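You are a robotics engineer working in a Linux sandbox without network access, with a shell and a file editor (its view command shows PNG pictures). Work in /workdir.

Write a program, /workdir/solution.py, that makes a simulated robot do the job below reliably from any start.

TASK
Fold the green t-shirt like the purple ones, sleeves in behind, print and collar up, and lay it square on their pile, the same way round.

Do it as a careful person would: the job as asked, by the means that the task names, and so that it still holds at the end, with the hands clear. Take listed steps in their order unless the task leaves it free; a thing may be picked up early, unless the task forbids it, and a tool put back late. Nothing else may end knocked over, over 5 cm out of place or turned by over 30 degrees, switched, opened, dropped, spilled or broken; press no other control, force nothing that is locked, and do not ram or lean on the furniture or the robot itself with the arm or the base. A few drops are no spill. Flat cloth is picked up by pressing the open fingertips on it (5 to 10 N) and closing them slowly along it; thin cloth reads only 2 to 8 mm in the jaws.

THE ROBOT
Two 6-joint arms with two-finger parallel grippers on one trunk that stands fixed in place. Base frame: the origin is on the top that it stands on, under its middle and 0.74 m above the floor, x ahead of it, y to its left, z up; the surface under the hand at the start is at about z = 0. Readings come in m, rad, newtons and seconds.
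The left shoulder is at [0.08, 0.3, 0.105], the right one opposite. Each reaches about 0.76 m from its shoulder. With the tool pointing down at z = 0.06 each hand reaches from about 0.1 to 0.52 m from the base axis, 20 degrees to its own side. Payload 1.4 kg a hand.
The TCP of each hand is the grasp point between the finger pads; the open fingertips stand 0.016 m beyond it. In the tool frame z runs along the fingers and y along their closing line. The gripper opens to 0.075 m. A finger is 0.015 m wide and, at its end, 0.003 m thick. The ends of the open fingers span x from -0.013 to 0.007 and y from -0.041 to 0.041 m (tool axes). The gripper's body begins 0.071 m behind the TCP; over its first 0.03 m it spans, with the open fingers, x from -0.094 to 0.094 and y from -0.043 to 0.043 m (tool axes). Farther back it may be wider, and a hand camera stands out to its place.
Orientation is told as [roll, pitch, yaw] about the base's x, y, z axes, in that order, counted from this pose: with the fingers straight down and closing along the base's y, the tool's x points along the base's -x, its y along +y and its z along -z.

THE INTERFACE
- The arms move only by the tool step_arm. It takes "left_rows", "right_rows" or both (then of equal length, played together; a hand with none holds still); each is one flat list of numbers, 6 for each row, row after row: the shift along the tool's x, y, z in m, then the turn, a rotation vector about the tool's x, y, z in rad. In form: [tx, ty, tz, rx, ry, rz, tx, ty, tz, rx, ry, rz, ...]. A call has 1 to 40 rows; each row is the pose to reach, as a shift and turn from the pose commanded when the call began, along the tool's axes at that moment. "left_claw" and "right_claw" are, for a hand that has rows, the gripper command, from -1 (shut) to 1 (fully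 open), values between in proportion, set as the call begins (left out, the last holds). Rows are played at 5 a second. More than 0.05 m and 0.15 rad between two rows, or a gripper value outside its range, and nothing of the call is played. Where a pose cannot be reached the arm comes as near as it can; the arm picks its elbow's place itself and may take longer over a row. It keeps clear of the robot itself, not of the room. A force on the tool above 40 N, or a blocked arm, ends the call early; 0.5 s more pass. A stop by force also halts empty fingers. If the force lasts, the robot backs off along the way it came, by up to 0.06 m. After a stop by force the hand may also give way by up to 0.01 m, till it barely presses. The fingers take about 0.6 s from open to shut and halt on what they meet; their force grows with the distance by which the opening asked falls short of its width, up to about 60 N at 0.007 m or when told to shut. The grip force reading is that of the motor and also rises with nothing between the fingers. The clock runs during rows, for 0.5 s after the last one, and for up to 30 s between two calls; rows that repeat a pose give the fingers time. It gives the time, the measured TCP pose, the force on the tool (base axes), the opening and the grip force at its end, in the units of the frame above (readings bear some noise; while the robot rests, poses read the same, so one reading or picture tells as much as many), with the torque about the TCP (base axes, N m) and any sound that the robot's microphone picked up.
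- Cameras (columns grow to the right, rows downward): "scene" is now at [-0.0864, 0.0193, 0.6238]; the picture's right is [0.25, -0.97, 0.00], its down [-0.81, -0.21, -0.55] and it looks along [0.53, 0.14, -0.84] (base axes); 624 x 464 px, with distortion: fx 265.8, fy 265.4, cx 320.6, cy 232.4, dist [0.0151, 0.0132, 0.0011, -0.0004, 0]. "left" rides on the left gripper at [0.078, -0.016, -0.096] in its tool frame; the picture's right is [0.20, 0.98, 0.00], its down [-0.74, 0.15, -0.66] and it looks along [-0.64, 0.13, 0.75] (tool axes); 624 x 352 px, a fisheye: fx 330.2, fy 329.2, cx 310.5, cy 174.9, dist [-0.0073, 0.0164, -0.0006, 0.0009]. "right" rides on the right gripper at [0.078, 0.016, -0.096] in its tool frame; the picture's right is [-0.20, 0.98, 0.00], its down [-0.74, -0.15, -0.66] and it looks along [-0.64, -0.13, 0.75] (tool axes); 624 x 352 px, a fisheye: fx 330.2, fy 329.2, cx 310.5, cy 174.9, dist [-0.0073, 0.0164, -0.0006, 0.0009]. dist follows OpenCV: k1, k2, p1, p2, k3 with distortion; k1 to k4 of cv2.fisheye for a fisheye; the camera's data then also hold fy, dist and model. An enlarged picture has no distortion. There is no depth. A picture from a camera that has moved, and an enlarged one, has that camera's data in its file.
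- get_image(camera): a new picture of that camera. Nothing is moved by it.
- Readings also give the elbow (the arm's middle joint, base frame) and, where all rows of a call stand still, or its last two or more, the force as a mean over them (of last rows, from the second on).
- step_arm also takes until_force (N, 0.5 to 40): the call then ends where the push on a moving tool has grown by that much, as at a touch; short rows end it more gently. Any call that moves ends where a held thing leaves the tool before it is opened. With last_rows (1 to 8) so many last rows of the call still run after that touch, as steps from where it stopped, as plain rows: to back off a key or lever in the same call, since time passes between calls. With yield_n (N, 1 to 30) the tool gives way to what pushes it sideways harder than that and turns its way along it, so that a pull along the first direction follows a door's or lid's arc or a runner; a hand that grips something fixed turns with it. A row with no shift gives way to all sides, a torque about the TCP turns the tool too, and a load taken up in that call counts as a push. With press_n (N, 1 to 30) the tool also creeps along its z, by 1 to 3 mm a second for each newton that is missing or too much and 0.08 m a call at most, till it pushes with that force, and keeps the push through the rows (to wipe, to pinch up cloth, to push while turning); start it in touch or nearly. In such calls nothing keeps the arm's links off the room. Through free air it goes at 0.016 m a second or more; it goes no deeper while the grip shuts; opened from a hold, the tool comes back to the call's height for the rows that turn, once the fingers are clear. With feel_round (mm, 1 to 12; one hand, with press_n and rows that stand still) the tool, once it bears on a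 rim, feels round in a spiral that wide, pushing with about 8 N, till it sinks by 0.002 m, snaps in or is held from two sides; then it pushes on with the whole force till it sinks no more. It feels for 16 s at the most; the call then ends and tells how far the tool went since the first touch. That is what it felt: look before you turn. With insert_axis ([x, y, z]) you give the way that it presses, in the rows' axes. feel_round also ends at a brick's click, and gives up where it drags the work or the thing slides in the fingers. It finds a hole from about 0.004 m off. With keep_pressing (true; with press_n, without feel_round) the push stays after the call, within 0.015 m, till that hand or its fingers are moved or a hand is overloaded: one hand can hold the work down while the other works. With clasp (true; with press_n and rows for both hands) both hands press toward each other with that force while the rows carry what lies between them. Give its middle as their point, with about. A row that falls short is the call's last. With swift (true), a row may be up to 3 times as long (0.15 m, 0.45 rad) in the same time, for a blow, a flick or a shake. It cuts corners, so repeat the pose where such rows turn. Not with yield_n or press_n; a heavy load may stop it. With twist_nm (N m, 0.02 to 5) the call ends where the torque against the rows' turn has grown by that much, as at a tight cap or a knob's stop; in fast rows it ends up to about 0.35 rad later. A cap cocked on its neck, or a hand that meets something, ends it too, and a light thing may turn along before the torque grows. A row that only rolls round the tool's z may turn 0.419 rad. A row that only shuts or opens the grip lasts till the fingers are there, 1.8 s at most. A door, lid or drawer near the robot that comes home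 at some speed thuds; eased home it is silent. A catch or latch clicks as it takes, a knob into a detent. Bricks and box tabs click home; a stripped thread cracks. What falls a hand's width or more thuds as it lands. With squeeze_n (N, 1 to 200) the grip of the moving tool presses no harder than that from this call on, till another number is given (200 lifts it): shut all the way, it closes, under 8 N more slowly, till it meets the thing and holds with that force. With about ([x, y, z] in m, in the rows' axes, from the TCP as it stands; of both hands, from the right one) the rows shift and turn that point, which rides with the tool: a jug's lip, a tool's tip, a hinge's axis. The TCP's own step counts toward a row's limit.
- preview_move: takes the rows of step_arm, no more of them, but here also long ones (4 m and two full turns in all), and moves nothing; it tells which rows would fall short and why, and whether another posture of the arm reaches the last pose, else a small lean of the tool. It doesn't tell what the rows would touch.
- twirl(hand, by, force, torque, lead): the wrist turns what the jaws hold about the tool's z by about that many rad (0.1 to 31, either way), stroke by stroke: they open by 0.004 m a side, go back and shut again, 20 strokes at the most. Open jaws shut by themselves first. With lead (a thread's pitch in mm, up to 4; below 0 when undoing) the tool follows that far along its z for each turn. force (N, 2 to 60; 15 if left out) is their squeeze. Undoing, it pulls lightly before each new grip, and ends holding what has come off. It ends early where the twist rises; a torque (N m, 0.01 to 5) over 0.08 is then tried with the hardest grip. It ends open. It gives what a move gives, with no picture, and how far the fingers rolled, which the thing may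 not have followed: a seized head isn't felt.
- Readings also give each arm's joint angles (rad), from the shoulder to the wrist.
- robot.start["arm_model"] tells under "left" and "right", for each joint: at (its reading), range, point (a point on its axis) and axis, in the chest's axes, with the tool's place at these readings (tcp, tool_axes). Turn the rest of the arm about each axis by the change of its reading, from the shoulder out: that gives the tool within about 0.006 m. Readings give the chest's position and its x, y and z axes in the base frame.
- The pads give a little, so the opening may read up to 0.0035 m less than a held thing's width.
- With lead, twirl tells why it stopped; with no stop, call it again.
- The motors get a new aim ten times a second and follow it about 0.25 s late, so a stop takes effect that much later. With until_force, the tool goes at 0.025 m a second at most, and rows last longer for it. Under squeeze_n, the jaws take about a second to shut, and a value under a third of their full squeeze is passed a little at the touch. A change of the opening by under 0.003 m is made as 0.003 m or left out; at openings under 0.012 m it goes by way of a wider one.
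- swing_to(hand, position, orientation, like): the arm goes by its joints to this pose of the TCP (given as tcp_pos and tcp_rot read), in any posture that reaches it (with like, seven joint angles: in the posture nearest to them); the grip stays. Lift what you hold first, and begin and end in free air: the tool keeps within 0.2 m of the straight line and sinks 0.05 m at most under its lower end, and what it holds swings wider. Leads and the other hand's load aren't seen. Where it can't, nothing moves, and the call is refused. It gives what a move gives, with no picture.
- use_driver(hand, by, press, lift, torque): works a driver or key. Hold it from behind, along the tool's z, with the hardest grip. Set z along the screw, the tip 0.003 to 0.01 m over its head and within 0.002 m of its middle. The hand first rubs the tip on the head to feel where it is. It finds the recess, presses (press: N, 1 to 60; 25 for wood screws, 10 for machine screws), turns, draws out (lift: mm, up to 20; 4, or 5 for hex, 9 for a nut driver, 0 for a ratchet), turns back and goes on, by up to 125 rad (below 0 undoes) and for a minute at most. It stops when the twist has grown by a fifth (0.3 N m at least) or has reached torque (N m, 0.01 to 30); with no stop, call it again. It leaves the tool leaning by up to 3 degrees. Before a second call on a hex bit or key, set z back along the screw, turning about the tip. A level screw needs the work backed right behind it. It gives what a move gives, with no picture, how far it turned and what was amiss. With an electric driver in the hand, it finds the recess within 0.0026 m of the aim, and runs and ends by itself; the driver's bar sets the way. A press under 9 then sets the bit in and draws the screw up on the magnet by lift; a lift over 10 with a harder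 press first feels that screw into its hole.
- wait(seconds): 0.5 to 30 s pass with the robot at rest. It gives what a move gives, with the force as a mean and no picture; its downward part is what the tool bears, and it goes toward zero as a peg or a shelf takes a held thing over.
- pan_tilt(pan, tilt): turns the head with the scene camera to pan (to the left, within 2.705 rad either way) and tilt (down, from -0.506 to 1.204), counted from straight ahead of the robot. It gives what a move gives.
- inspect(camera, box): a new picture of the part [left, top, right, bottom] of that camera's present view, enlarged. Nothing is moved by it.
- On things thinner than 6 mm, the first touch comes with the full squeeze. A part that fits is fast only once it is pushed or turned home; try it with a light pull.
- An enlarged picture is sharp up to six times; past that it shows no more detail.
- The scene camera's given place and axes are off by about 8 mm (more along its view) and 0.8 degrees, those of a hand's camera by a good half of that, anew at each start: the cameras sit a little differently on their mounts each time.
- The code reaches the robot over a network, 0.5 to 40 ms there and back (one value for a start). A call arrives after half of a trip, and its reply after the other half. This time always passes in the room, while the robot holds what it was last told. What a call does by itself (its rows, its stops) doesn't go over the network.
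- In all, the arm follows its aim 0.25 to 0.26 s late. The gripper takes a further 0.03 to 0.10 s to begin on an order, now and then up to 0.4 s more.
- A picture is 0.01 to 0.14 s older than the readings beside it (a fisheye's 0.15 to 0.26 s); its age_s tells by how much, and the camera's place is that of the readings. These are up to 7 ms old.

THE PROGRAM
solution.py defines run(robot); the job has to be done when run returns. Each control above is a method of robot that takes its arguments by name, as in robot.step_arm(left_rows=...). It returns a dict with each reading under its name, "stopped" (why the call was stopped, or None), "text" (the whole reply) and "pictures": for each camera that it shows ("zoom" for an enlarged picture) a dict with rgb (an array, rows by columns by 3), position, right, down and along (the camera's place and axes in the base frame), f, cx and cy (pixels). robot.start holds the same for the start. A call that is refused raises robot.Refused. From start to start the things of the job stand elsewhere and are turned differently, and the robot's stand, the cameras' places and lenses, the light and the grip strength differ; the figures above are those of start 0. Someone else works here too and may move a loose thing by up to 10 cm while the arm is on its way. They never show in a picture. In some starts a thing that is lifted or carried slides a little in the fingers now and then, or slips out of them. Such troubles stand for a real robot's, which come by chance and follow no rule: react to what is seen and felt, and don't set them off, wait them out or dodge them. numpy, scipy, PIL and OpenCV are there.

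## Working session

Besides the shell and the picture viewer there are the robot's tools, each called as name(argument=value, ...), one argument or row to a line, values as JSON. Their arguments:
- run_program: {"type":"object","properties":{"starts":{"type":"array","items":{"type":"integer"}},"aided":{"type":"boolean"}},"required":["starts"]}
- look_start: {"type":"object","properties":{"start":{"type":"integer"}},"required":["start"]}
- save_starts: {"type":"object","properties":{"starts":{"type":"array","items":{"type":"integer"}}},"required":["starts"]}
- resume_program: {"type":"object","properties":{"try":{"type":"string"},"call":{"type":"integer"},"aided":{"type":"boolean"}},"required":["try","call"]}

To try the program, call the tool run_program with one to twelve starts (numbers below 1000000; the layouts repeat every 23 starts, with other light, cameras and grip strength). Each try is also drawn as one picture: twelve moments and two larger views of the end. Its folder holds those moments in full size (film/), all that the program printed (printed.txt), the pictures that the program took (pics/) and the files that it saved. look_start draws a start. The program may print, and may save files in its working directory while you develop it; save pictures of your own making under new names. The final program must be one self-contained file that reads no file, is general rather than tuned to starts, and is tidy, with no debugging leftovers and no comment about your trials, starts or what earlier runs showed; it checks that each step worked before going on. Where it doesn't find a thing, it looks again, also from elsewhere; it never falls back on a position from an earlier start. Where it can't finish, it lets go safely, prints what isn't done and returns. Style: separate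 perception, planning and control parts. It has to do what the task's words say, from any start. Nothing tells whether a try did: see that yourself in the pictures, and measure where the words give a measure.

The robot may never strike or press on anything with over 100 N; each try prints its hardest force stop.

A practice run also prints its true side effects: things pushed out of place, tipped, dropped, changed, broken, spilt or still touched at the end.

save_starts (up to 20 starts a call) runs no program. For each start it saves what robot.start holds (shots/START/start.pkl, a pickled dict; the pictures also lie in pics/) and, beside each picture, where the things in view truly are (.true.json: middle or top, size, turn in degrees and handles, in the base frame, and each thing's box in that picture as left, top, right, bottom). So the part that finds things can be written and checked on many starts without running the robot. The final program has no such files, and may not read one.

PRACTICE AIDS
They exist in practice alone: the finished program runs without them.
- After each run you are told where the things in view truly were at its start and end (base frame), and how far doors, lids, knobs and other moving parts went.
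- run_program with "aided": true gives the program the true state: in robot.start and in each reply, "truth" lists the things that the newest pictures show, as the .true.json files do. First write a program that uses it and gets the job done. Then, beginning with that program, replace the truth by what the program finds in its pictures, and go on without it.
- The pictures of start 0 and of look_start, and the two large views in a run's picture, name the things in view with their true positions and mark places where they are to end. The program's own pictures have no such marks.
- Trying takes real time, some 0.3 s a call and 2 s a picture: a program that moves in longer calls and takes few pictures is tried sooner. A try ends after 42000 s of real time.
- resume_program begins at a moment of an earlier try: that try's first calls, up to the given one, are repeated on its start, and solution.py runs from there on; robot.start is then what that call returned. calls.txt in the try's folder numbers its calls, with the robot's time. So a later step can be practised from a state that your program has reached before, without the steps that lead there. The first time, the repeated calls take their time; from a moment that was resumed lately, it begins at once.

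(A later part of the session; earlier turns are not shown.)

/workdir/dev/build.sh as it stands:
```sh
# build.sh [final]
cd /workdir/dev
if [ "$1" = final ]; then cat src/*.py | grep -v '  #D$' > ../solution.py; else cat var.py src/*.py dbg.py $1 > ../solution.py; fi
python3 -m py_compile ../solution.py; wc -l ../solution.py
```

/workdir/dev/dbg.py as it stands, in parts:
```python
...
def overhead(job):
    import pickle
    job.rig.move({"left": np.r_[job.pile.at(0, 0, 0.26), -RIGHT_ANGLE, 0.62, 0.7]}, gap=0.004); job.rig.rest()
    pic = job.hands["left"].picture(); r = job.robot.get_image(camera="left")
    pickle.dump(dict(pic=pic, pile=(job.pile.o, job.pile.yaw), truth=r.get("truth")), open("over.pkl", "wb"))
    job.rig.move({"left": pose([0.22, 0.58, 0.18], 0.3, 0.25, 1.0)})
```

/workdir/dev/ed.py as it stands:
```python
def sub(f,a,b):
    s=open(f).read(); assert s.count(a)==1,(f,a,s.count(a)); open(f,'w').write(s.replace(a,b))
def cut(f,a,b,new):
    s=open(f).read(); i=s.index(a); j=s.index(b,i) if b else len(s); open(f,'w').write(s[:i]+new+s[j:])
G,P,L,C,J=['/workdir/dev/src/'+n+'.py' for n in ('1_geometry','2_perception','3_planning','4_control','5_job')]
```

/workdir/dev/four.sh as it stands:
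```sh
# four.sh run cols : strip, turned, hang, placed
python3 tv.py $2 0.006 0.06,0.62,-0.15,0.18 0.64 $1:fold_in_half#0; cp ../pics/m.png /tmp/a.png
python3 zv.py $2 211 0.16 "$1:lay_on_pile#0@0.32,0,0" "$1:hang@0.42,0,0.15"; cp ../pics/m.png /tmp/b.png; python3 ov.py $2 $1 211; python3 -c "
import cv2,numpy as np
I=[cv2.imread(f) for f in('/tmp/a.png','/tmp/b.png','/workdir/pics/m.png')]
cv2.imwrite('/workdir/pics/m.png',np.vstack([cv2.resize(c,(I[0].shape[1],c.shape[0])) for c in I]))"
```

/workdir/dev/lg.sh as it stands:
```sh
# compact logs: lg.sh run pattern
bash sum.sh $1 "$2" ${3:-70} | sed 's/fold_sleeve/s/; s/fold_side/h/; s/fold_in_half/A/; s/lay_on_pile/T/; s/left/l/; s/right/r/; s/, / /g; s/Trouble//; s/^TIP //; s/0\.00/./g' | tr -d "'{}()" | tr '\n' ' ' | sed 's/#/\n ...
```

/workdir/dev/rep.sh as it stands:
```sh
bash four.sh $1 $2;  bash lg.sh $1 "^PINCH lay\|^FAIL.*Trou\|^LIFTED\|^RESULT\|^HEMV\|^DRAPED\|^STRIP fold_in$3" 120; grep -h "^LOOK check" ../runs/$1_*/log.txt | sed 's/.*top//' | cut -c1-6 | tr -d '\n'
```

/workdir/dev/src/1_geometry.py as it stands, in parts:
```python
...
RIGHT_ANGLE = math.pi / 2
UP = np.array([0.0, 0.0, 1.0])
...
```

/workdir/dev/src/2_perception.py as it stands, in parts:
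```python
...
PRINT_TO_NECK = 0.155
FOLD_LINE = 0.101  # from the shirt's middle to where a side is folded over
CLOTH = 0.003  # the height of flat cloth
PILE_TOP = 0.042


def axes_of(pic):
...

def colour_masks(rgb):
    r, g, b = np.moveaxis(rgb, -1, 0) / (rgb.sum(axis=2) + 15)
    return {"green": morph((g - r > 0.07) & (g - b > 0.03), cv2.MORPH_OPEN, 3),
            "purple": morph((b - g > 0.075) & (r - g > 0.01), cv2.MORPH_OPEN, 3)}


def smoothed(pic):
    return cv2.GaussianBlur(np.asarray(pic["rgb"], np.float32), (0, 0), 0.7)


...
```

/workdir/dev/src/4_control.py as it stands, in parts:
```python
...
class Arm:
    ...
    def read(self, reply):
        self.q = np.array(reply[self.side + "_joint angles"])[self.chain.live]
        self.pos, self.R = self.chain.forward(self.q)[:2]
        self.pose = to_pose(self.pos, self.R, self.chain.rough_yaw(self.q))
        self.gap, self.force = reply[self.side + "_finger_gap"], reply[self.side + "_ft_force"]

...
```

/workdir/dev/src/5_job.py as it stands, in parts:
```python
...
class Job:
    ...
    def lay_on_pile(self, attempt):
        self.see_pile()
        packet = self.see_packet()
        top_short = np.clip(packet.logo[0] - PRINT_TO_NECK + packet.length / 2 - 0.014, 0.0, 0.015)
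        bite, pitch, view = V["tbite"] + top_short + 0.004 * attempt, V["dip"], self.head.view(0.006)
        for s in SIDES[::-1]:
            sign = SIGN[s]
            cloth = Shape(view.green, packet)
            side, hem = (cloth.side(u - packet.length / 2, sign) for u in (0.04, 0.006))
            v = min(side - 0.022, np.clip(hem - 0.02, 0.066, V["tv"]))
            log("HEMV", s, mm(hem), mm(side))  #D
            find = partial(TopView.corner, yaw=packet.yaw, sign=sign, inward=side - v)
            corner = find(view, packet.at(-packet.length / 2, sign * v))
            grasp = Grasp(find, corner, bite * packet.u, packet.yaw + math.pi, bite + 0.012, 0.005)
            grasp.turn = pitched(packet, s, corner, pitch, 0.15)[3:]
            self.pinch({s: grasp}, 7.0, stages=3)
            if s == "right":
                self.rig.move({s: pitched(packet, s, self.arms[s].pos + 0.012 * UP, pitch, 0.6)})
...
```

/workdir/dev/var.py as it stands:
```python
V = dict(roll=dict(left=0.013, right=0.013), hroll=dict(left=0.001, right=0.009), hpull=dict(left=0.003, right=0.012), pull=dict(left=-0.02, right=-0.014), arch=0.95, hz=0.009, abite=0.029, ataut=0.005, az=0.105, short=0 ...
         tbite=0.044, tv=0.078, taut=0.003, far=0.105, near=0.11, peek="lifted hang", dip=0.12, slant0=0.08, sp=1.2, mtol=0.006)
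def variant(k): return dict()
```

View /workdir/pics/m.png

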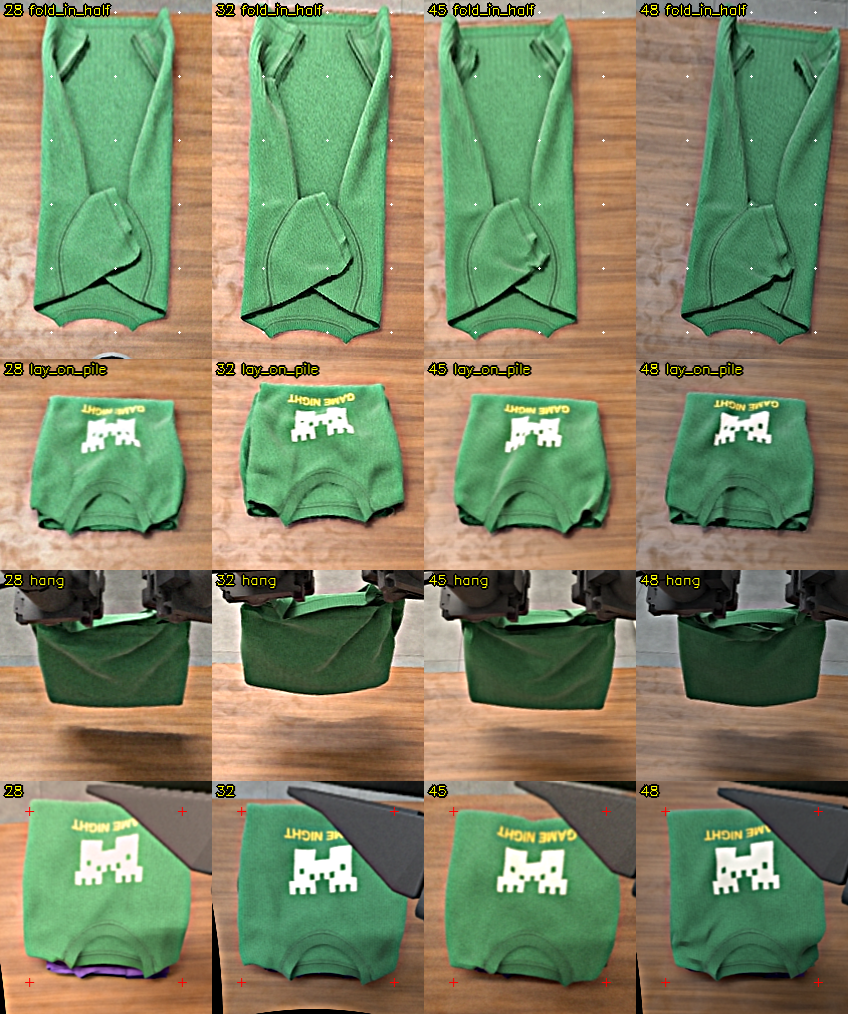

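```bash
cd /workdir/dev; bash lg.sh 042 "^BOX green\|^SPAN\|^ENDS\|^LAID " 120; cat ov.py; python3 tv.py 4 0.012 0.30,0.62,-0.17,0.19 0.85 "042:fold_in_half"; cp ../pics/m.png /tmp/a.png; python3 tv.py 4 0.012 0.18,0.50,-0.18,0.18 0.85 "042:turn_round#1" "042:lay_on_pile#0"; python3 -c "
import cv2,numpy as np
I=[cv2.imread(f) for f in('/tmp/a.png','/workdir/pics/m.png')]
cv2.imwrite('/workdir/pics/m.png',np.vstack([cv2.resize(c,(I[0].shape[1],c.shape[0])) for c in I]))"
```

```text
#28 SPAN [23 -2 78] ENDS [475 476 477 477 478 479 479 480 480] LAID [-29 1 81] BOX green [493 11] yaw 175.4 [218 220] out 12 logo [30 -9] BOX green [493 11] yaw 175.5 [218 220] out 12 logo [30 -9] BOX green [336 -4] yaw -88.7 [225 225] out 8 logo [39 -7] BOX green [330 -4] yaw -2.9 [229 213] out 8 logo [48 4] BOX green [330 -4] yaw -2.9 [229 212] out 8 logo [48 4] SPAN [-78 0 80] BOX green [495 404] yaw -5.6 [230 222] out 12 logo [38 -7] 
#32 SPAN [29 2 78] ENDS [468 476 477 477 478 478 478 478 480] LAID [-32 -1 81] BOX green [470 11] yaw 175.7 [217 226] out 9 logo [27 -7] BOX green [470 11] yaw 175.7 [217 226] out 9 logo [27 -7] BOX green [341 0] yaw -96.1 [223 225] out 11 logo [35 1] BOX green [329 -5] yaw -0.3 [227 221] out 9 logo [43 0] BOX green [329 -5] yaw -0.3 [227 221] out 9 logo [43 0] SPAN [-79 1 82] BOX green [437 399] yaw -2.7 [240 231] out 11 logo [34 -1] 
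#45 SPAN [23 0 77] ENDS [467 476 477 477 478 478 478 480 483] LAID [-30 1 81] BOX green [476 52] yaw -179.0 [219 223] out 9 logo [27 -5] BOX green [476 52] yaw -179.0 [219 223] out 9 logo [27 -5] BOX green [340 -4] yaw -90.6 [224 229] out 12 logo [37 0] BOX green [333 -4] yaw -4.0 [227 214] out 10 logo [47 0] BOX green [333 -4] yaw -4.1 [227 214] out 10 logo [47 0] SPAN [-77 1 81] BOX green [410 446] yaw -3.4 [226 228] out 18 logo [42 12] 
#48 SPAN [29 0 74] ENDS [452 477 478 478 478 478 478 478 479] LAID [-33 -1 79] BOX green [471 -30] yaw 175.1 [221 208] out 10 logo [31 -3] BOX green [471 -30] yaw 175.1 [221 208] out 10 logo [30 -3] BOX green [338 3] yaw -92.2 [224 214] out 6 logo [42 0] BOX green [330 -2] yaw -5.0 [230 203] out 6 logo [55 -5] BOX green [330 -2] yaw -5.0 [230 203] out 6 logo [54 -5] SPAN [-83 -1 83] BOX green [400 382] yaw -1.7 [233 210] out 8 logo [43 -3] 
"""overhead results in the pile's frame: ov.py cols run[/starts] [px]"""
import sys,glob,pickle,os
os.chdir('/tmp'); exec(open('/workdir/dev/src/1_geometry.py').read()); exec(open('/workdir/dev/src/2_perception.py').read())
cols=int(sys.argv[1]); r,_,sts=sys.argv[2].partition('/'); W=int(sys.argv[3]) if len(sys.argv)>3 else 211; ims=[]
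ds=sorted(glob.glob('/workdir/runs/%s_*'%r),key=lambda d:(len(d),d))
if sts: ds=[x for s in sts.split(',') for x in ds if x.split('start')[-1]==s]
for d in ds:
    k=0.30/W; u,v=np.meshgrid(np.arange(.165,-.165,-k),np.arange(W)*-k+.15,indexing='ij'); im=np.zeros(u.shape+(3,),np.uint8)
    if os.path.exists(d+'/over.pkl'):
        D=pickle.load(open(d+'/over.pkl','rb')); F=Frame(*D['pile'])
        im=sample(D['pic'],F.o+u[...,None]*F.u+v[...,None]*F.v+0.052*UP)[...,::-1]
        im=np.clip(im+1.0*(im-cv2.GaussianBlur(im,(0,0),4)),0,255).astype(np.uint8)
    for su in(1,-1):
        for sv in(1,-1): cv2.drawMarker(im,(int((.15+sv*.1075)/k),int((.165+su*.122)/k)),(0,0,255),0,9,1)
    t=d.split('start')[-1]; cv2.putText(im,t,(4,14),0,0.45,(0,0,0),3); cv2.putText(im,t,(4,14),0,0.45,(0,255,255),1); ims.append(im)
while len(ims)%cols: ims.append(np.zeros_like(ims[0]))
cv2.imwrite('/workdir/pics/m.png',np.vstack([np.hstack(ims[i:i+cols]) for i in range(0,len(ims),cols)]))
```

View /workdir/pics/m.png

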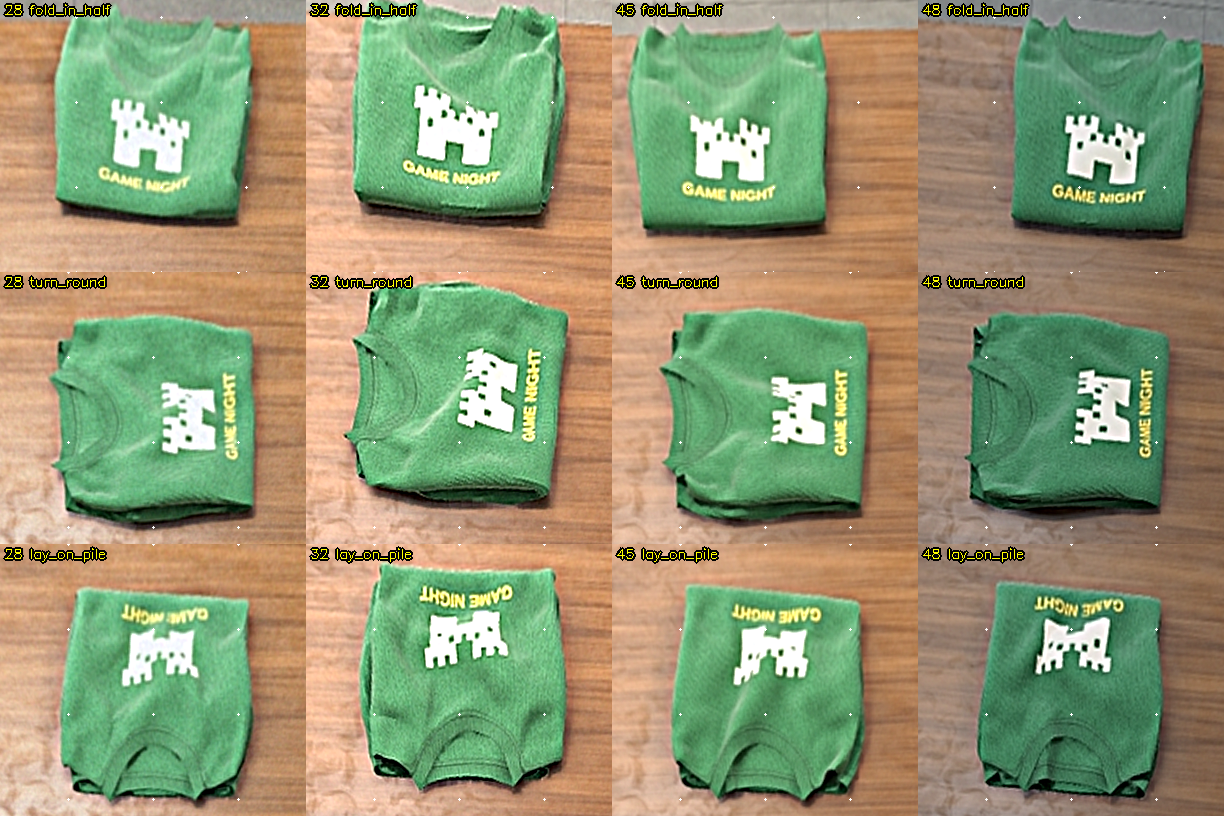

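```bash
cd /workdir/runs; grep -H "left the tool" */log.txt | grep -v FAIL | cut -c1-230 | tail -30; ls -d */ | wc -l; grep -h "^FAIL" 03[6-9]*/log.txt 04*/log.txt | cut -c8-60 | sort | uniq -c
```

```text
011_start0/log.txt:hem t=40.5 stopped in row 5 (left hand): the held thing left the tool; the commanded pose is now the measured one | l [0.5594 0.1277 0.0547] lead [137, 47, 156, -216, 92, 143] F [-0.7, 1.2, 0.1] gap 0.0000 stopp
011_start0/log.txt:<run_path>.Blocked: stopped in row 5 (left hand): the held thing left the tool; the commanded pose is now the measured one
011_start3/log.txt:half t=76.4 stopped in row 21 (right hand): the held thing left the tool; the commanded pose is now the measured one | l [0.1812 0.1746 0.0889] lead [166, -203, 351, -198, 39, 135] F [-0.3, -0.6, -0.4] gap 0.000
011_start3/log.txt:<run_path>.Blocked: stopped in row 21 (right hand): the held thing left the tool; the commanded pose is now the measured one
014_start0/log.txt:page up t=114.2 stopped in row 4 (right hand): the held thing left the tool; the commanded pose is now the measured one | l [ 0.3841 -0.0521  0.053 ] lead [70, -94, -248, -337, 220, 32] F [0.5, 1.0, -0.5] gap 0.
014_start0/log.txt:<run_path>.Blocked: stopped in row 4 (right hand): the held thing left the tool; the commanded pose is now the measured one
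016_start6/log.txt:lift t=112.4 stopped in row 10 (right hand): the held thing left the tool; the commanded pose is now the measured one | l [0.3445 0.083  0.2282] F [-0.4, -0.2, -0.8] gap 0.0018 | r [ 0.3828 -0.1012  0.232 ] F [0
016_start6/log.txt:<run_path>.Blocked: stopped in row 10 (right hand): the held thing left the tool; the commanded pose is now the measured one
020_start0/log.txt:hem t=71.1 stopped in row 5 (left hand): the held thing left the tool; the commanded pose is now the measured one | l [0.5404 0.1367 0.0463] F [-0.8, 0.7, 1.3] gap 0.0000 stopped in row 5 (left hand): the held t
020_start0/log.txt:<run_path>.Blocked: stopped in row 5 (left hand): the held thing left the tool; the commanded pose is now the measured one
020_start2/log.txt:raise t=97.7 stopped in row 4 (right hand): the held thing left the tool; the commanded pose is now the measured one | l [0.1604 0.0724 0.0642] F [0.0, 0.4, -0.4] gap 0.0029 | r [ 0.1422 -0.0955  0.0614] F [0.1,
020_start2/log.txt:<run_path>.Blocked: stopped in row 4 (right hand): the held thing left the tool; the commanded pose is now the measured one
023_start37/log.txt:  fold_side fold_side t=76.7 stopped in row 5 (left hand): the held thing left the tool; the commanded pose is now the measured one | l [508, 66, 45] F [-3.6, 2.0, -1.2] gap 0.0002 stopped in row 5 (left hand):
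222
      1 NotDone("its corners lie up to 2.0 cm off the pile's,
      3 NotDone("its corners lie up to 2.2 cm off the pile's,
      1 NotDone("its corners lie up to 2.5 cm off the pile's,
      1 NotDone("its corners lie up to 2.8 cm off the pile's,
      1 NotDone("its corners lie up to 3.1 cm off the pile's,
      1 NotDone("its corners lie up to 3.3 cm off the pile's,
      1 NotDone("its corners lie up to 4.3 cm off the pile's,
      1 NotDone("its corners lie up to 6.6 cm off the pile's,
      1 NotDone("its corners lie up to 6.9 cm off the pile's,
      5 Trouble("the fingers don't get to the corner")
      3 Trouble("the purple shirt's print doesn't show")
      2 Trouble('a hand fell short of its place')
      6 Trouble('the hem stayed on the table')
      3 Trouble('the shirt has not the shape that it should h
```

```bash
cd /workdir/dev; python3 - <<'E'
from ed import *
sub(P,"FOLD_LINE = 0.101 ","FOLD_LINE = 0.097 ")
sub(J,"v = min(side - 0.022, np.clip(hem - 0.02, 0.066, V[\"tv\"]))","v = min(side - 0.022, np.clip(hem - 0.018, 0.068, V[\"tv\"]))")
s=open('var.py').read().replace("hroll=dict(left=0.001, right=0.009)","hroll=dict(left=0.002, right=0.010)"); open('var.py','w').write(s)
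s=open('ov.py').read().replace("0.052*UP","0.058*UP"); open('ov.py','w').write(s)
s=open('dbg.py').read().replace("-RIGHT_ANGLE, 0.62, 0.7]}, gap=0.004)","-RIGHT_ANGLE, 0.62, 0.7]}, gap=0.004)"); open('dbg.py','w').write(s)
E
bash build.sh
```

```text
1163 ../solution.py
```

run_program(
  starts=[1000,1001,1002,1003,1004,1005],
)

```text
start 1000: the program ran to its end; ended at 257 s after 198 calls; force stops 0; side effects: none; picture: runs/043_start1000/film.png
truly, at the start (base frame, m): green t-shirt middle [0.325, -0.034, 0.002], its own corners (two of the hem, then the upper outer ends) [[0.572, 0.165, 0.002], [0.597, -0.199, 0.003], [0.217, -0.317, 0.003], [0.18, 0.231, 0.003]], the middle of its top edge [0.102, -0.05, 0.002], 100% lying open; folded purple t-shirt middle [0.433, 0.299, 0.031], turned 100.0 degrees; folded purple t-shirt middle [0.428, 0.291, 0.01], turned 97.0 degrees
truly, at the end (base frame, m): green t-shirt middle [0.441, 0.299, 0.055], its own corners (two of the hem, then the upper outer ends) [[0.353, 0.245, 0.053], [0.356, 0.311, 0.05], [0.409, 0.253, 0.059], [0.497, 0.281, 0.056]], the middle of its top edge [0.324, 0.279, 0.045], 27% lying open; folded purple t-shirt middle [0.432, 0.298, 0.031], turned 100.0 degrees; folded purple t-shirt middle [0.428, 0.291, 0.01], turned 97.0 degrees
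The green shirt lies folded on the pile.

start 1001: the program ran to its end; ended at 271 s after 213 calls; force stops 0; side effects: none; picture: runs/043_start1001/film.png
truly, at the start (base frame, m): green t-shirt middle [0.311, -0.006, 0.002], its own corners (two of the hem, then the upper outer ends) [[0.564, 0.186, 0.002], [0.577, -0.179, 0.003], [0.193, -0.284, 0.003], [0.174, 0.265, 0.003]], the middle of its top edge [0.087, -0.013, 0.002], 100% lying open; folded purple t-shirt middle [0.402, 0.392, 0.031], turned 112.0 degrees; folded purple t-shirt middle [0.399, 0.384, 0.01], turned 109.0 degrees
truly, at the end (base frame, m): green t-shirt middle [0.404, 0.39, 0.055], its own corners (two of the hem, then the upper outer ends) [[0.344, 0.326, 0.05], [0.303, 0.387, 0.054], [0.389, 0.346, 0.053], [0.446, 0.369, 0.047]], the middle of its top edge [0.29, 0.343, 0.038], 29% lying open; folded purple t-shirt middle [0.402, 0.392, 0.031], turned 112.0 degrees; folded purple t-shirt middle [0.399, 0.384, 0.01], turned 109.0 degrees
The green shirt lies folded on the pile.

start 1002: the program ran to its end; ended at 283 s after 221 calls; force stops 0; side effects: none; picture: runs/043_start1002/film.png
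truly, at the start (base frame, m): green t-shirt middle [0.308, 0.03, 0.002], its own corners (two of the hem, then the upper outer ends) [[0.578, 0.198, 0.002], [0.557, -0.167, 0.003], [0.166, -0.237, 0.003], [0.197, 0.311, 0.003]], the middle of its top edge [0.084, 0.043, 0.002], 100% lying open; folded purple t-shirt middle [0.431, 0.39, 0.031], turned 88.0 degrees; folded purple t-shirt middle [0.425, 0.384, 0.01], turned 86.0 degrees
truly, at the end (base frame, m): green t-shirt middle [0.442, 0.387, 0.055], its own corners (two of the hem, then the upper outer ends) [[0.337, 0.363, 0.052], [0.396, 0.448, 0.052], [0.441, 0.373, 0.048], [0.468, 0.333, 0.047]], the middle of its top edge [0.324, 0.394, 0.043], 29% lying open; folded purple t-shirt middle [0.43, 0.389, 0.031], turned 88.0 degrees; folded purple t-shirt middle [0.425, 0.384, 0.01], turned 86.0 degrees
Not done: square it on the pile (its corners lie up to 2.8 cm off the pile's, and cloth sticks out by 1.8 cm).

start 1003: the program ran to its end; ended at 146 s after 144 calls; force stops 0; side effects: none; picture: runs/043_start1003/film.png
truly, at the start (base frame, m): green t-shirt middle [0.299, -0.026, 0.002], its own corners (two of the hem, then the upper outer ends) [[0.553, 0.164, 0.002], [0.564, -0.201, 0.003], [0.18, -0.304, 0.003], [0.164, 0.245, 0.003]], the middle of its top edge [0.075, -0.033, 0.002], 100% lying open; folded purple t-shirt middle [0.387, 0.357, 0.031], turned 102.0 degrees; folded purple t-shirt middle [0.383, 0.35, 0.01], turned 99.0 degrees
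truly, at the end (base frame, m): green t-shirt middle [0.299, -0.026, 0.002], its own corners (two of the hem, then the upper outer ends) [[0.553, 0.164, 0.002], [0.564, -0.201, 0.003], [0.18, -0.304, 0.003], [0.164, 0.245, 0.003]], the middle of its top edge [0.075, -0.033, 0.002], 100% lying open; folded purple t-shirt middle [0.387, 0.357, 0.031], turned 102.0 degrees; folded purple t-shirt middle [0.383, 0.35, 0.01], turned 99.0 degrees
Not done: find the shirts; fold the right hem corner in; fold the left hem corner in; fold the right sleeve in; fold the left sleeve in; fold the shirt in half; turn it like the pile; lay it on the pile; square it on the pile (the views of the green shirt don't agree).

start 1004: the program ran to its end; ended at 243 s after 197 calls; force stops 0; side effects: none; picture: runs/043_start1004/film.png
truly, at the start (base frame, m): green t-shirt middle [0.317, 0.042, 0.002], its own corners (two of the hem, then the upper outer ends) [[0.59, 0.204, 0.002], [0.562, -0.16, 0.003], [0.169, -0.222, 0.003], [0.211, 0.326, 0.003]], the middle of its top edge [0.094, 0.059, 0.002], 100% lying open; folded purple t-shirt middle [0.465, 0.418, 0.031], turned 78.0 degrees; folded purple t-shirt middle [0.458, 0.413, 0.01], turned 75.0 degrees
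truly, at the end (base frame, m): green t-shirt middle [0.411, -0.023, 0.029], its own corners (two of the hem, then the upper outer ends) [[0.412, -0.04, 0.06], [0.42, 0.018, 0.06], [0.429, -0.049, 0.041], [0.372, -0.057, 0.015]], the middle of its top edge [0.378, -0.018, 0.053], 15% lying open; folded purple t-shirt middle [0.465, 0.418, 0.031], turned 78.0 degrees; folded purple t-shirt middle [0.458, 0.413, 0.01], turned 75.0 degrees
Not done: lay it on the pile; square it on the pile (the right hand doesn't reach the pile).

start 1005: the program ran to its end; ended at 256 s after 198 calls; force stops 0; side effects: none; picture: runs/043_start1005/film.png
truly, at the start (base frame, m): green t-shirt middle [0.317, 0.002, 0.002], its own corners (two of the hem, then the upper outer ends) [[0.586, 0.171, 0.002], [0.567, -0.193, 0.003], [0.176, -0.265, 0.003], [0.205, 0.283, 0.003]], the middle of its top edge [0.094, 0.014, 0.002], 100% lying open; folded purple t-shirt middle [0.467, 0.372, 0.031], turned 82.0 degrees; folded purple t-shirt middle [0.46, 0.367, 0.01], turned 80.0 degrees
truly, at the end (base frame, m): green t-shirt middle [0.476, 0.367, 0.055], its own corners (two of the hem, then the upper outer ends) [[0.381, 0.365, 0.054], [0.392, 0.408, 0.054], [0.439, 0.344, 0.047], [0.515, 0.322, 0.052]], the middle of its top edge [0.36, 0.381, 0.051], 28% lying open; folded purple t-shirt middle [0.466, 0.372, 0.031], turned 82.0 degrees; folded purple t-shirt middle [0.46, 0.367, 0.01], turned 79.0 degrees
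The green shirt lies folded on the pile.
```

```bash
cd /workdir/dev; bash rep.sh 043 6
```

```text
#1000 STRIP A [94 94 95 95 94 94 94 93 97 94 96 90 95 91] HEMV r 101 110 T [.5] moved [20] HEMV l 91 109 T [.52] moved [21] LIFTED 50 DRAPED slant 80 ends [117 116 119] mid [-8 -9 4] hands -1 RESULT [3 2] 0.3 [238 215] off 6 out 12 
#1001 STRIP A [98 98 97 98 94 95 94 93 94 94 92 92 92 91] HEMV r 99 106 T [.5] moved [20] HEMV l 93 107 T [.6] moved [23] LIFTED 46 DRAPED slant 80 ends [111 107 108] mid [-20 -16 -11] hands -3 DRAPED slant -8 ends [104 114 123] mid [-8 2 7] hands -2 RESULT [-6 -2] 5.5 [245 216] off 21 out 13 
#1002 STRIP A [101 100 101 100 100 100 102 101 102 118 109 112 101 91] HEMV r 98 108 T [.53] moved [19] HEMV l 84 105 T [.46] moved [21] LIFTED 50 DRAPED slant 80 ends [119 120 123] mid [2 13 10] hands -3 DRAPED slant 160 ends [124 121 117] mid [-4 7 7] hands -4 DRAPED slant 209 ends [124 120 113] mid [-9 2 4] hands -4 RESULT [7 5] -5.0 [230 235] off 28 out 18 
#1003 FAIL 0 "the views of the green shirt dont agree" FAIL 1 "the views of the green shirt dont agree" FAIL 2 "the views of the green shirt dont agree" FAIL 3 "the views of the green shirt dont agree" 
#1004 STRIP A [100 101 100 99 98 98 97 99 98 98 100 92 100 88] HEMV r 88 103 T [.49] moved [21] HEMV l 94 104 T [.51] moved [18] LIFTED 44 
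#1005 STRIP A [103 101 100 102 99 100 103 100 101 100 102 103 92 92] HEMV r 80 104 T [.84] moved [18] HEMV l 88 101 T [.42] moved [22] LIFTED 51 DRAPED slant 80 ends [121 115 117] mid [-3 -3 -1] hands -4 RESULT [8 -2] 0.0 [227 219] off 11 out 8 
 0 ope 0 ope 0 ope 0 ope
```

View /workdir/pics/m.png

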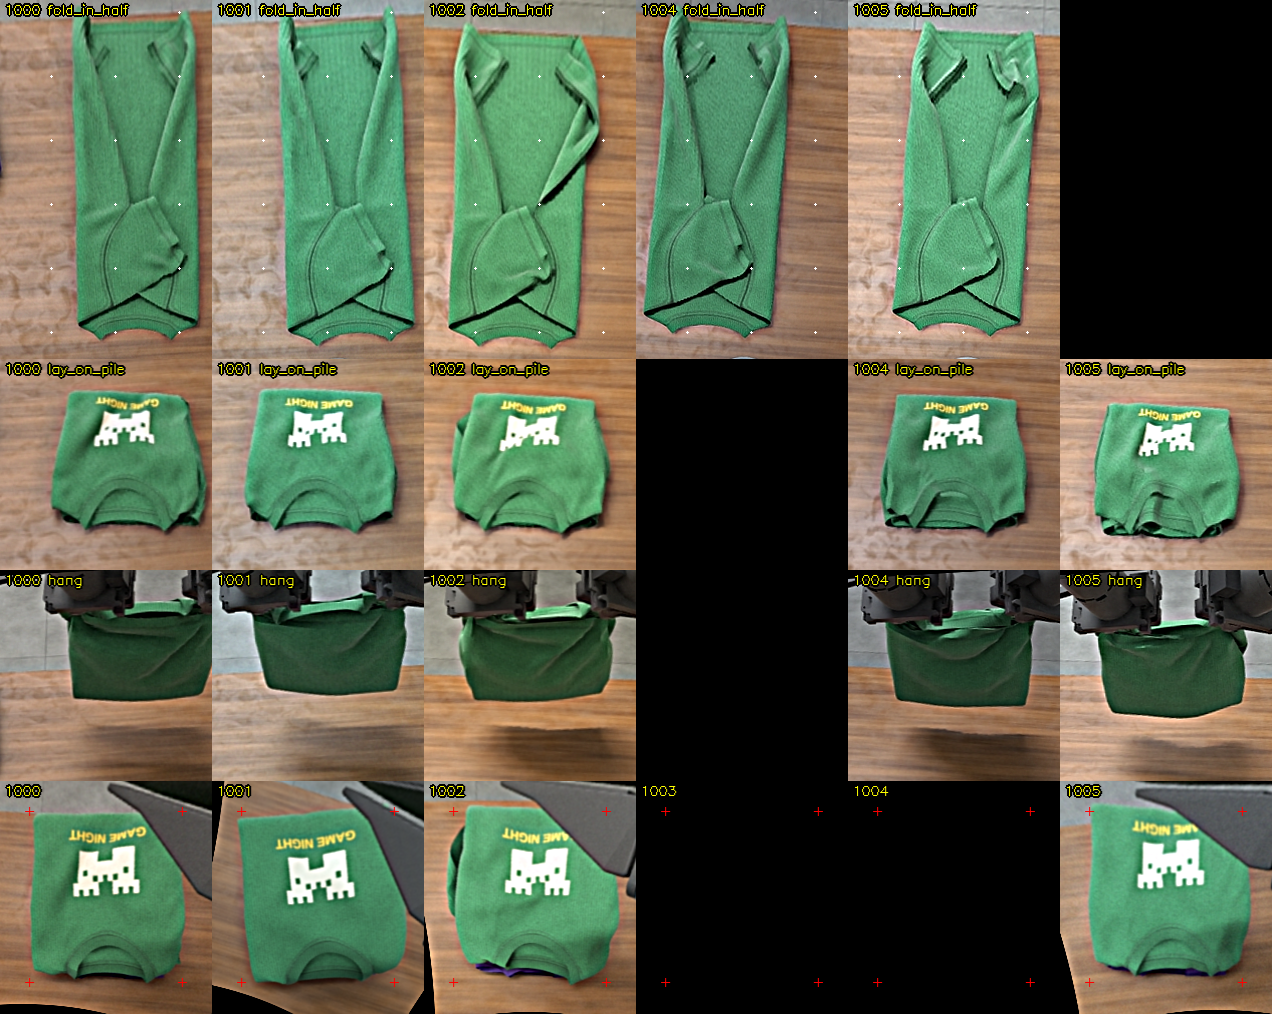

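```bash
cd /workdir/dev; grep "^CAL\|^SHIRT\|^FAIL" ../runs/043_start1003/log.txt | head -12; grep -h "^CAL" ../runs/04[0-3]*/log.txt | awk '{printf "%s ", $NF}'; ls ../runs/043_start1003/pics/*.png | head -24 | xargs -n1 basename | tr '\n' ' '; python3 - <<'E'
import os,glob
os.chdir('/tmp'); exec(open('/workdir/dev/src/1_geometry.py').read()); exec(open('/workdir/dev/src/2_perception.py').read())
d='/workdir/runs/043_start1003/pics/'
ims=[]
for side in('left','right'):
  for f in sorted(glob.glob(d+'*%s.png'%side))[3:9]:
    rgb=cv2.imread(f)[...,::-1]; m=colour_masks(smoothed(dict(rgb=rgb)))['green']
    im=rgb[...,::-1].copy(); cv2.drawContours(im,cv2.findContours(m.astype(np.uint8),cv2.RETR_EXTERNAL,1)[0],-1,(0,0,255),2); ims.append(cv2.resize(im,None,fx=.5,fy=.5))
while len(ims)%4: ims.append(ims[0]*0)
cv2.imwrite('/workdir/pics/m.png',np.vstack([np.hstack(ims[i:i+4]) for i in range(0,len(ims),4)]))
E
```

```text
SHIRT [65, -20, 0] 1.8 1.0
CAL [0, 0, 0, -1, 0, 0, 0, -1, 2] 0.29
SHIRT [65, -21, 0] 1.9 1.0
CAL [12, 0, -1, -42, 16, 0, -10, 11, 4, 8, 9, 2, -6, 0, -2] 1.83
FAIL 0 Trouble("the views of the green shirt don't agree")
SHIRT [70, -15, 0] 1.8 1.0
CAL [0, 0, -2, -2, 2, 0, -2, -2, 1] 0.23
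SHIRT [69, -16, 0] 1.8 1.0
CAL [13, -1, -1, -44, 18, 2, -6, 15, 3, 9, 9, 2, -7, -2, -4] 2.15
FAIL 1 Trouble("the views of the green shirt don't agree")
SHIRT [62, -28, 0] 2.0 1.0
CAL [0, 0, 1, -1, -2, 0, 1, -1, 0] 0.25
0.32 0.61 0.64 0.38 0.63 0.51 0.28 0.38 0.49 0.31 0.53 0.49 0.32 0.65 0.52 0.33 0.56 0.48 0.32 0.39 0.46 0.31 0.48 0.44 0.32 0.56 0.61 0.38 0.60 0.50 0.28 0.46 0.49 0.31 0.54 0.48 0.39 0.55 0.52 0.30 0.59 0.48 0.33 0.44 0.48 0.29 1.83 0.23 2.15 0.25 1.99 0.28 1.98 0.33 0.52 0.55 0.36 0.56 0.53 000_left.png 000_right.png 000_scene.png 004_scene.png 005_zoom.png 006_zoom.png 007_zoom.png 009_left.png 010_right.png 012_left.png 013_right.png 017_left.png 020_left.png 024_left.png 027_left.png 031_left.png 034_left.png 045_scene.png 046_zoom.png 047_zoom.png 048_zoom.png 050_left.png 051_right.png 053_left.png 
```

View /workdir/pics/m.png

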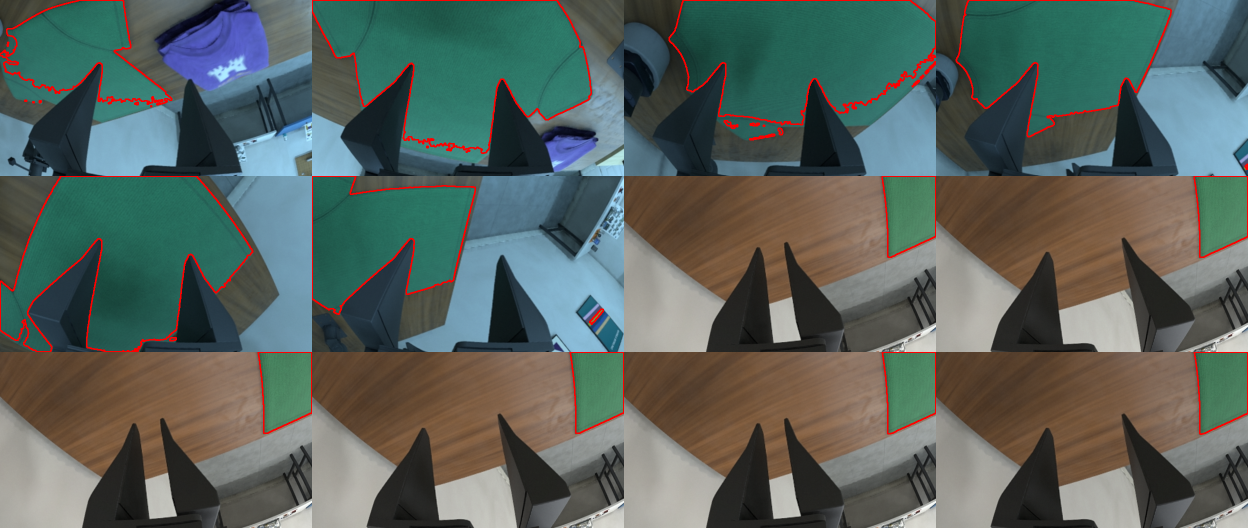

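```bash
cd /workdir/dev; cat > wb.py <<'E'
import os,glob
os.chdir('/tmp'); exec(open('/workdir/dev/src/1_geometry.py').read()); exec(open('/workdir/dev/src/2_perception.py').read())
seen={}
for d in sorted(glob.glob('/workdir/runs/*_start*'))+glob.glob('/workdir/shots/*'):
    k=d.split('start')[-1].split('/')[-1]
    if os.path.exists(d+'/pics/000_left.png'): seen[k]=d
print(len(seen))
np.set_printoptions(precision=3,suppress=True,linewidth=150)
for cam in('scene','left','right'):
    R=[]
    for k,d in seen.items():
        rgb=smoothed(dict(rgb=cv2.imread(d+'/pics/000_%s.png'%cam)[...,::-1]))
        pale=rgb.min(2)*(rgb.max(2)<250); w=np.median(rgb[pale>=np.percentile(pale,95)],0)
        m=colour_masks(rgb*w.mean()/w)['green']
        if m.sum()<500: continue
        g=np.median(rgb[m],0); gn=g/w
        f=lambda c:[(c[1]-c[0])/c.sum(),(c[1]-c[2])/c.sum()]
        R.append(np.r_[f(w),f(g),f(gn),g.sum(),int(k)])
    R=np.array(R); print(cam,len(R)); print(np.percentile(R[:,:7],[0,5,50,95,100],axis=0)); print(R[np.argsort(R[:,3])[:4],-1],R[np.argsort(R[:,2])[:4],-1])
E
python3 wb.py
```

```text
51
scene 51
[[ -0.024  -0.009   0.182   0.106   0.183   0.11  220.359]
 [ -0.023  -0.002   0.187   0.115   0.196   0.114 264.213]
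 [ -0.009   0.019   0.202   0.142   0.207   0.121 314.579]
 [  0.012   0.037   0.215   0.164   0.212   0.128 394.833]
 [  0.016   0.041   0.219   0.174   0.217   0.131 401.392]]
[ 5. 24.  3. 38.] [ 8. 32. 28. 14.]
left 50
[[ -0.049  -0.054   0.133   0.052   0.166   0.093 226.948]
 [ -0.044  -0.005   0.158   0.101   0.181   0.098 246.029]
 [ -0.012   0.015   0.185   0.128   0.19    0.11  323.982]
 [  0.01    0.034   0.203   0.152   0.209   0.137 422.67 ]
 [  0.087   0.049   0.269   0.165   0.211   0.156 450.495]]
[1003.   47.    1.    3.] [28. 12.  8. 41.]
right 51
[[ -0.102  -0.002   0.107   0.093   0.181   0.092 216.79 ]
 [ -0.04    0.      0.158   0.106   0.183   0.1   229.272]
 [ -0.014   0.025   0.189   0.135   0.193   0.109 306.174]
 [  0.003   0.045   0.2     0.158   0.2     0.113 383.999]
 [  0.006   0.05    0.211   0.163   0.203   0.115 440.7  ]]
[24. 18.  5.  1.] [ 3. 30. 28. 27.]
```

```bash
cd /workdir/dev; python3 - <<'E'
from ed import *
sub(P,'''def colour_masks(rgb):
''','''def colour_masks(rgb):
    """Where a picture is green and purple, once the camera's colour cast is taken out."""
    greenest = rgb[rgb[..., 1] > 0.38 * (rgb.sum(axis=2) + 15)]
    if len(greenest) > 300:
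        colour = np.median(greenest, axis=0)
        rgb = rgb * GREEN * colour.sum() / colour
''')
sub(P,'''PILE_TOP = 0.042
''','''PILE_TOP = 0.042
GREEN = np.array([0.25, 0.443, 0.307])  # the shares of red, green and blue in the shirt's colour
''')
E
python3 - <<'E'
import os,glob
os.chdir('/tmp'); exec(open('/workdir/dev/src/1_geometry.py').read()); exec(open('/workdir/dev/src/2_perception.py').read())
d='/workdir/runs/043_start1003/pics/'
ims=[]
z=sorted(glob.glob('/workdir/runs/043_start1002/pics/*zoom.png'))
fs=[(f,1) for f in sorted(glob.glob(d+'*left.png'))[3:6]+sorted(glob.glob('/workdir/runs/*_start24/pics/*right.png'))[-1:]]+[(z[-6],g) for g in ([.75,1,1.28],[1.3,1,.75])]+[(z[3],g) for g in ([.75,1,1.28],[1.3,1,.75])]
for f,g in fs:
    rgb=np.clip(cv2.imread(f)[...,::-1]*g,0,255).astype(np.uint8); M=colour_masks(smoothed(dict(rgb=rgb)))
    im=rgb[...,::-1].copy()
    for m,c in zip(M.values(),((0,0,255),(0,255,255))): cv2.drawContours(im,cv2.findContours(m.astype(np.uint8),cv2.RETR_EXTERNAL,1)[0],-1,c,2)
    ims.append(cv2.resize(im,(312,190)))
cv2.imwrite('/workdir/pics/m.png',np.vstack([np.hstack(ims[i:i+4]) for i in range(0,len(ims),4)]))
E
tail -22 ../runs/043_start1004/log.txt | cut -c1-200; grep "^BOX purple" ../runs/043_start1004/log.txt | tail -1;  bash lg.sh 043 "^HELD\|^LAIDF\|^SHIRT" 120
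```

```text
WRIST lay_on_pile left
TIP lay_on_pile left [-1, 3] [0, 1] z 3
  lay_on_pile shut t=226.0  | l [237, 83, 7] F [-7.0, 2.7, 11.7] gap 0.0367
  lay_on_pile shut t=227.3  | l [247, 83, 8] F [-5.6, 2.8, 11.4] gap 0.0173
  lay_on_pile shut t=228.6  | l [250, 83, 8] F [-7.7, 3.2, 12.7] gap 0.0051
PINCH lay_on_pile [0.0051] moved [18]
SPAN [-82, 2, 79]
  lay_on_pile lay_on_pile t=230.0  | l [269, 86, 59] F [-0.2, -2.0, -5.1] gap 0.0049 | r [249, -75, 59] F [-2.9, -5.8, -4.7] gap 0.0046
LOOK lifted own [] neck 0 top 0 open 0 centre 0 size None purple []
WRIST lay_on_pile left
WRIST lay_on_pile right
LOOK lay_on_pile own [] neck 0 top 0 open 0 centre 0 size None purple []
LIFTED 44
  lay_on_pile lay_on_pile t=232.8  | l [418, 78, 266] F [-7.8, 5.4, -8.4] gap 0.0049 | r [409, -84, 277] F [-7.2, -2.9, -7.7] gap 0.0044
LOOK hang own [] neck 0 top 0 open 0 centre 0 size None purple []
LOOK lay_on_pile own [] neck 0 top 0 open 0 centre 0 size None purple []
HANG [194, 200, 198] [(98, 110), (100, 108)]
SLANT -34
FAIL 0 NotDone("the right hand doesn't reach the pile")
  withdraw set_down t=237.6  | l [416, 82, 59] F [-1.4, -2.1, 4.6] gap 0.0049 | r [403, -84, 56] F [-1.6, 1.8, 4.4] gap 0.0044
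  withdraw let_go t=239.2  | l [420, 81, 60] F [-2.3, 0.0, 3.9] gap 0.0348 | r [405, -83, 59] F [0.3, -0.5, 0.2] gap 0.0355
  withdraw rise t=240.3  | l [424, 78, 131] F [0.7, -0.6, -5.3] gap 0.0348 | r [411, -81, 132] F [0.7, -0.2, -5.7] gap 0.0355
BOX purple [474, 441] yaw -14.0 [238, 214] out 10 logo [51, 3]

#1000 SHIRT [100 -47 0] 3.3 1.0 SHIRT [99 -48 0] 3.3 1.0 SHIRT [99 -48 0] 3.4 1.0 SHIRT [99 -48 0] 3.3 HELD r [482 -174] [-38 -46] LAIDF [-22 49] 5 SHIRT [105 -51 0] 3.6 HELD l [479 172] [-40 55] LAIDF [-31 -62] 10 SHIRT [110 -46 0] 2.7 HELD r [109 -276] [-378 -148] LAIDF [-389 147] 2 SHIRT [113 -57 0] 3.9 HELD l [110 278] [-381 149] LAIDF [-398 -146] 3 
#1001 SHIRT [91 -30 0] 2.5 1.0 SHIRT [87 -29 0] 2.5 1.0 SHIRT [87 -30 0] 2.6 1.0 SHIRT [87 -30 0] 2.6 HELD r [483 -175] [-45 -48] LAIDF [-34 51] -2 SHIRT [99 -37 0] 3.2 HELD l [488 174] [-40 48] LAIDF [-30 -48] -2 SHIRT [100 -37 0] 3.2 HELD r [108 -275] [-379 -149] LAIDF [-391 149] 3 SHIRT [100 -50 0] 4.7 HELD l [107 277] [-380 147] LAIDF [-401 -144] 2 
#1002 SHIRT [78 55 0] -2.6 1.0 SHIRT [80 54 0] -2.5 1.0 SHIRT [80 54 0] -2.5 1.0 SHIRT [80 54 0] -2.5 HELD r [484 -176] [-46 -45] LAIDF [-33 44] 0 SHIRT [90 47 0] -3.2 HELD l [480 175] [-42 55] LAIDF [-35 -57] 5 SHIRT [97 49 0] -3.2 HELD r [113 -273] [-381 -150] LAIDF [-387 151] 4 SHIRT [99 33 0] -1.5 HELD l [109 279] [-378 144] LAIDF [-395 -140] 1 
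#1003 SHIRT [65 -20 0] 1.8 1.0 SHIRT [65 -21 0] 1.9 1.0 SHIRT [70 -15 0] 1.8 1.0 SHIRT [69 -16 0] 1.8 1.0 SHIRT [62 -28 0] 2.0 1.0 SHIRT [64 -29 0] 2.0 1.0 SHIRT [65 -20 0] 1.8 1.0 SHIRT [65 -21 0] 1.9 1.0 
#1004 SHIRT [99 73 0] -4.3 1.0 SHIRT [101 73 0] -4.2 1.0 SHIRT [101 73 0] -4.3 1.0 SHIRT [101 73 0] -4.3 HELD r [481 -177] [-44 -45] LAIDF [-24 47] 10 SHIRT [109 66 0] -4.1 HELD l [478 175] [-40 57] LAIDF [-38 -59] 2 SHIRT [115 70 0] -3.6 HELD r [112 -277] [-380 -148] LAIDF [-387 146] 5 SHIRT [117 58 0] -2.9 HELD l [107 279] [-376 145] LAIDF [-395 -140] 2 
#1005 SHIRT [97 9 0] -2.5 1.0 SHIRT [108 9 0] -2.5 1.0 SHIRT [108 9 0] -2.5 1.0 SHIRT [108 9 0] -2.5 HELD r [481 -178] [-40 -45] LAIDF [-27 44] -2 SHIRT [118 4 0] -2.2 HELD l [480 164] [-41 59] LAIDF [-29 -72] 8 SHIRT [127 12 0] -3.0 HELD r [113 -276] [-377 -143] LAIDF [-383 141] 3 SHIRT [128 6 0] -4.1 HELD l [112 276] [-375 144] LAIDF [-389 -143] 1 
```

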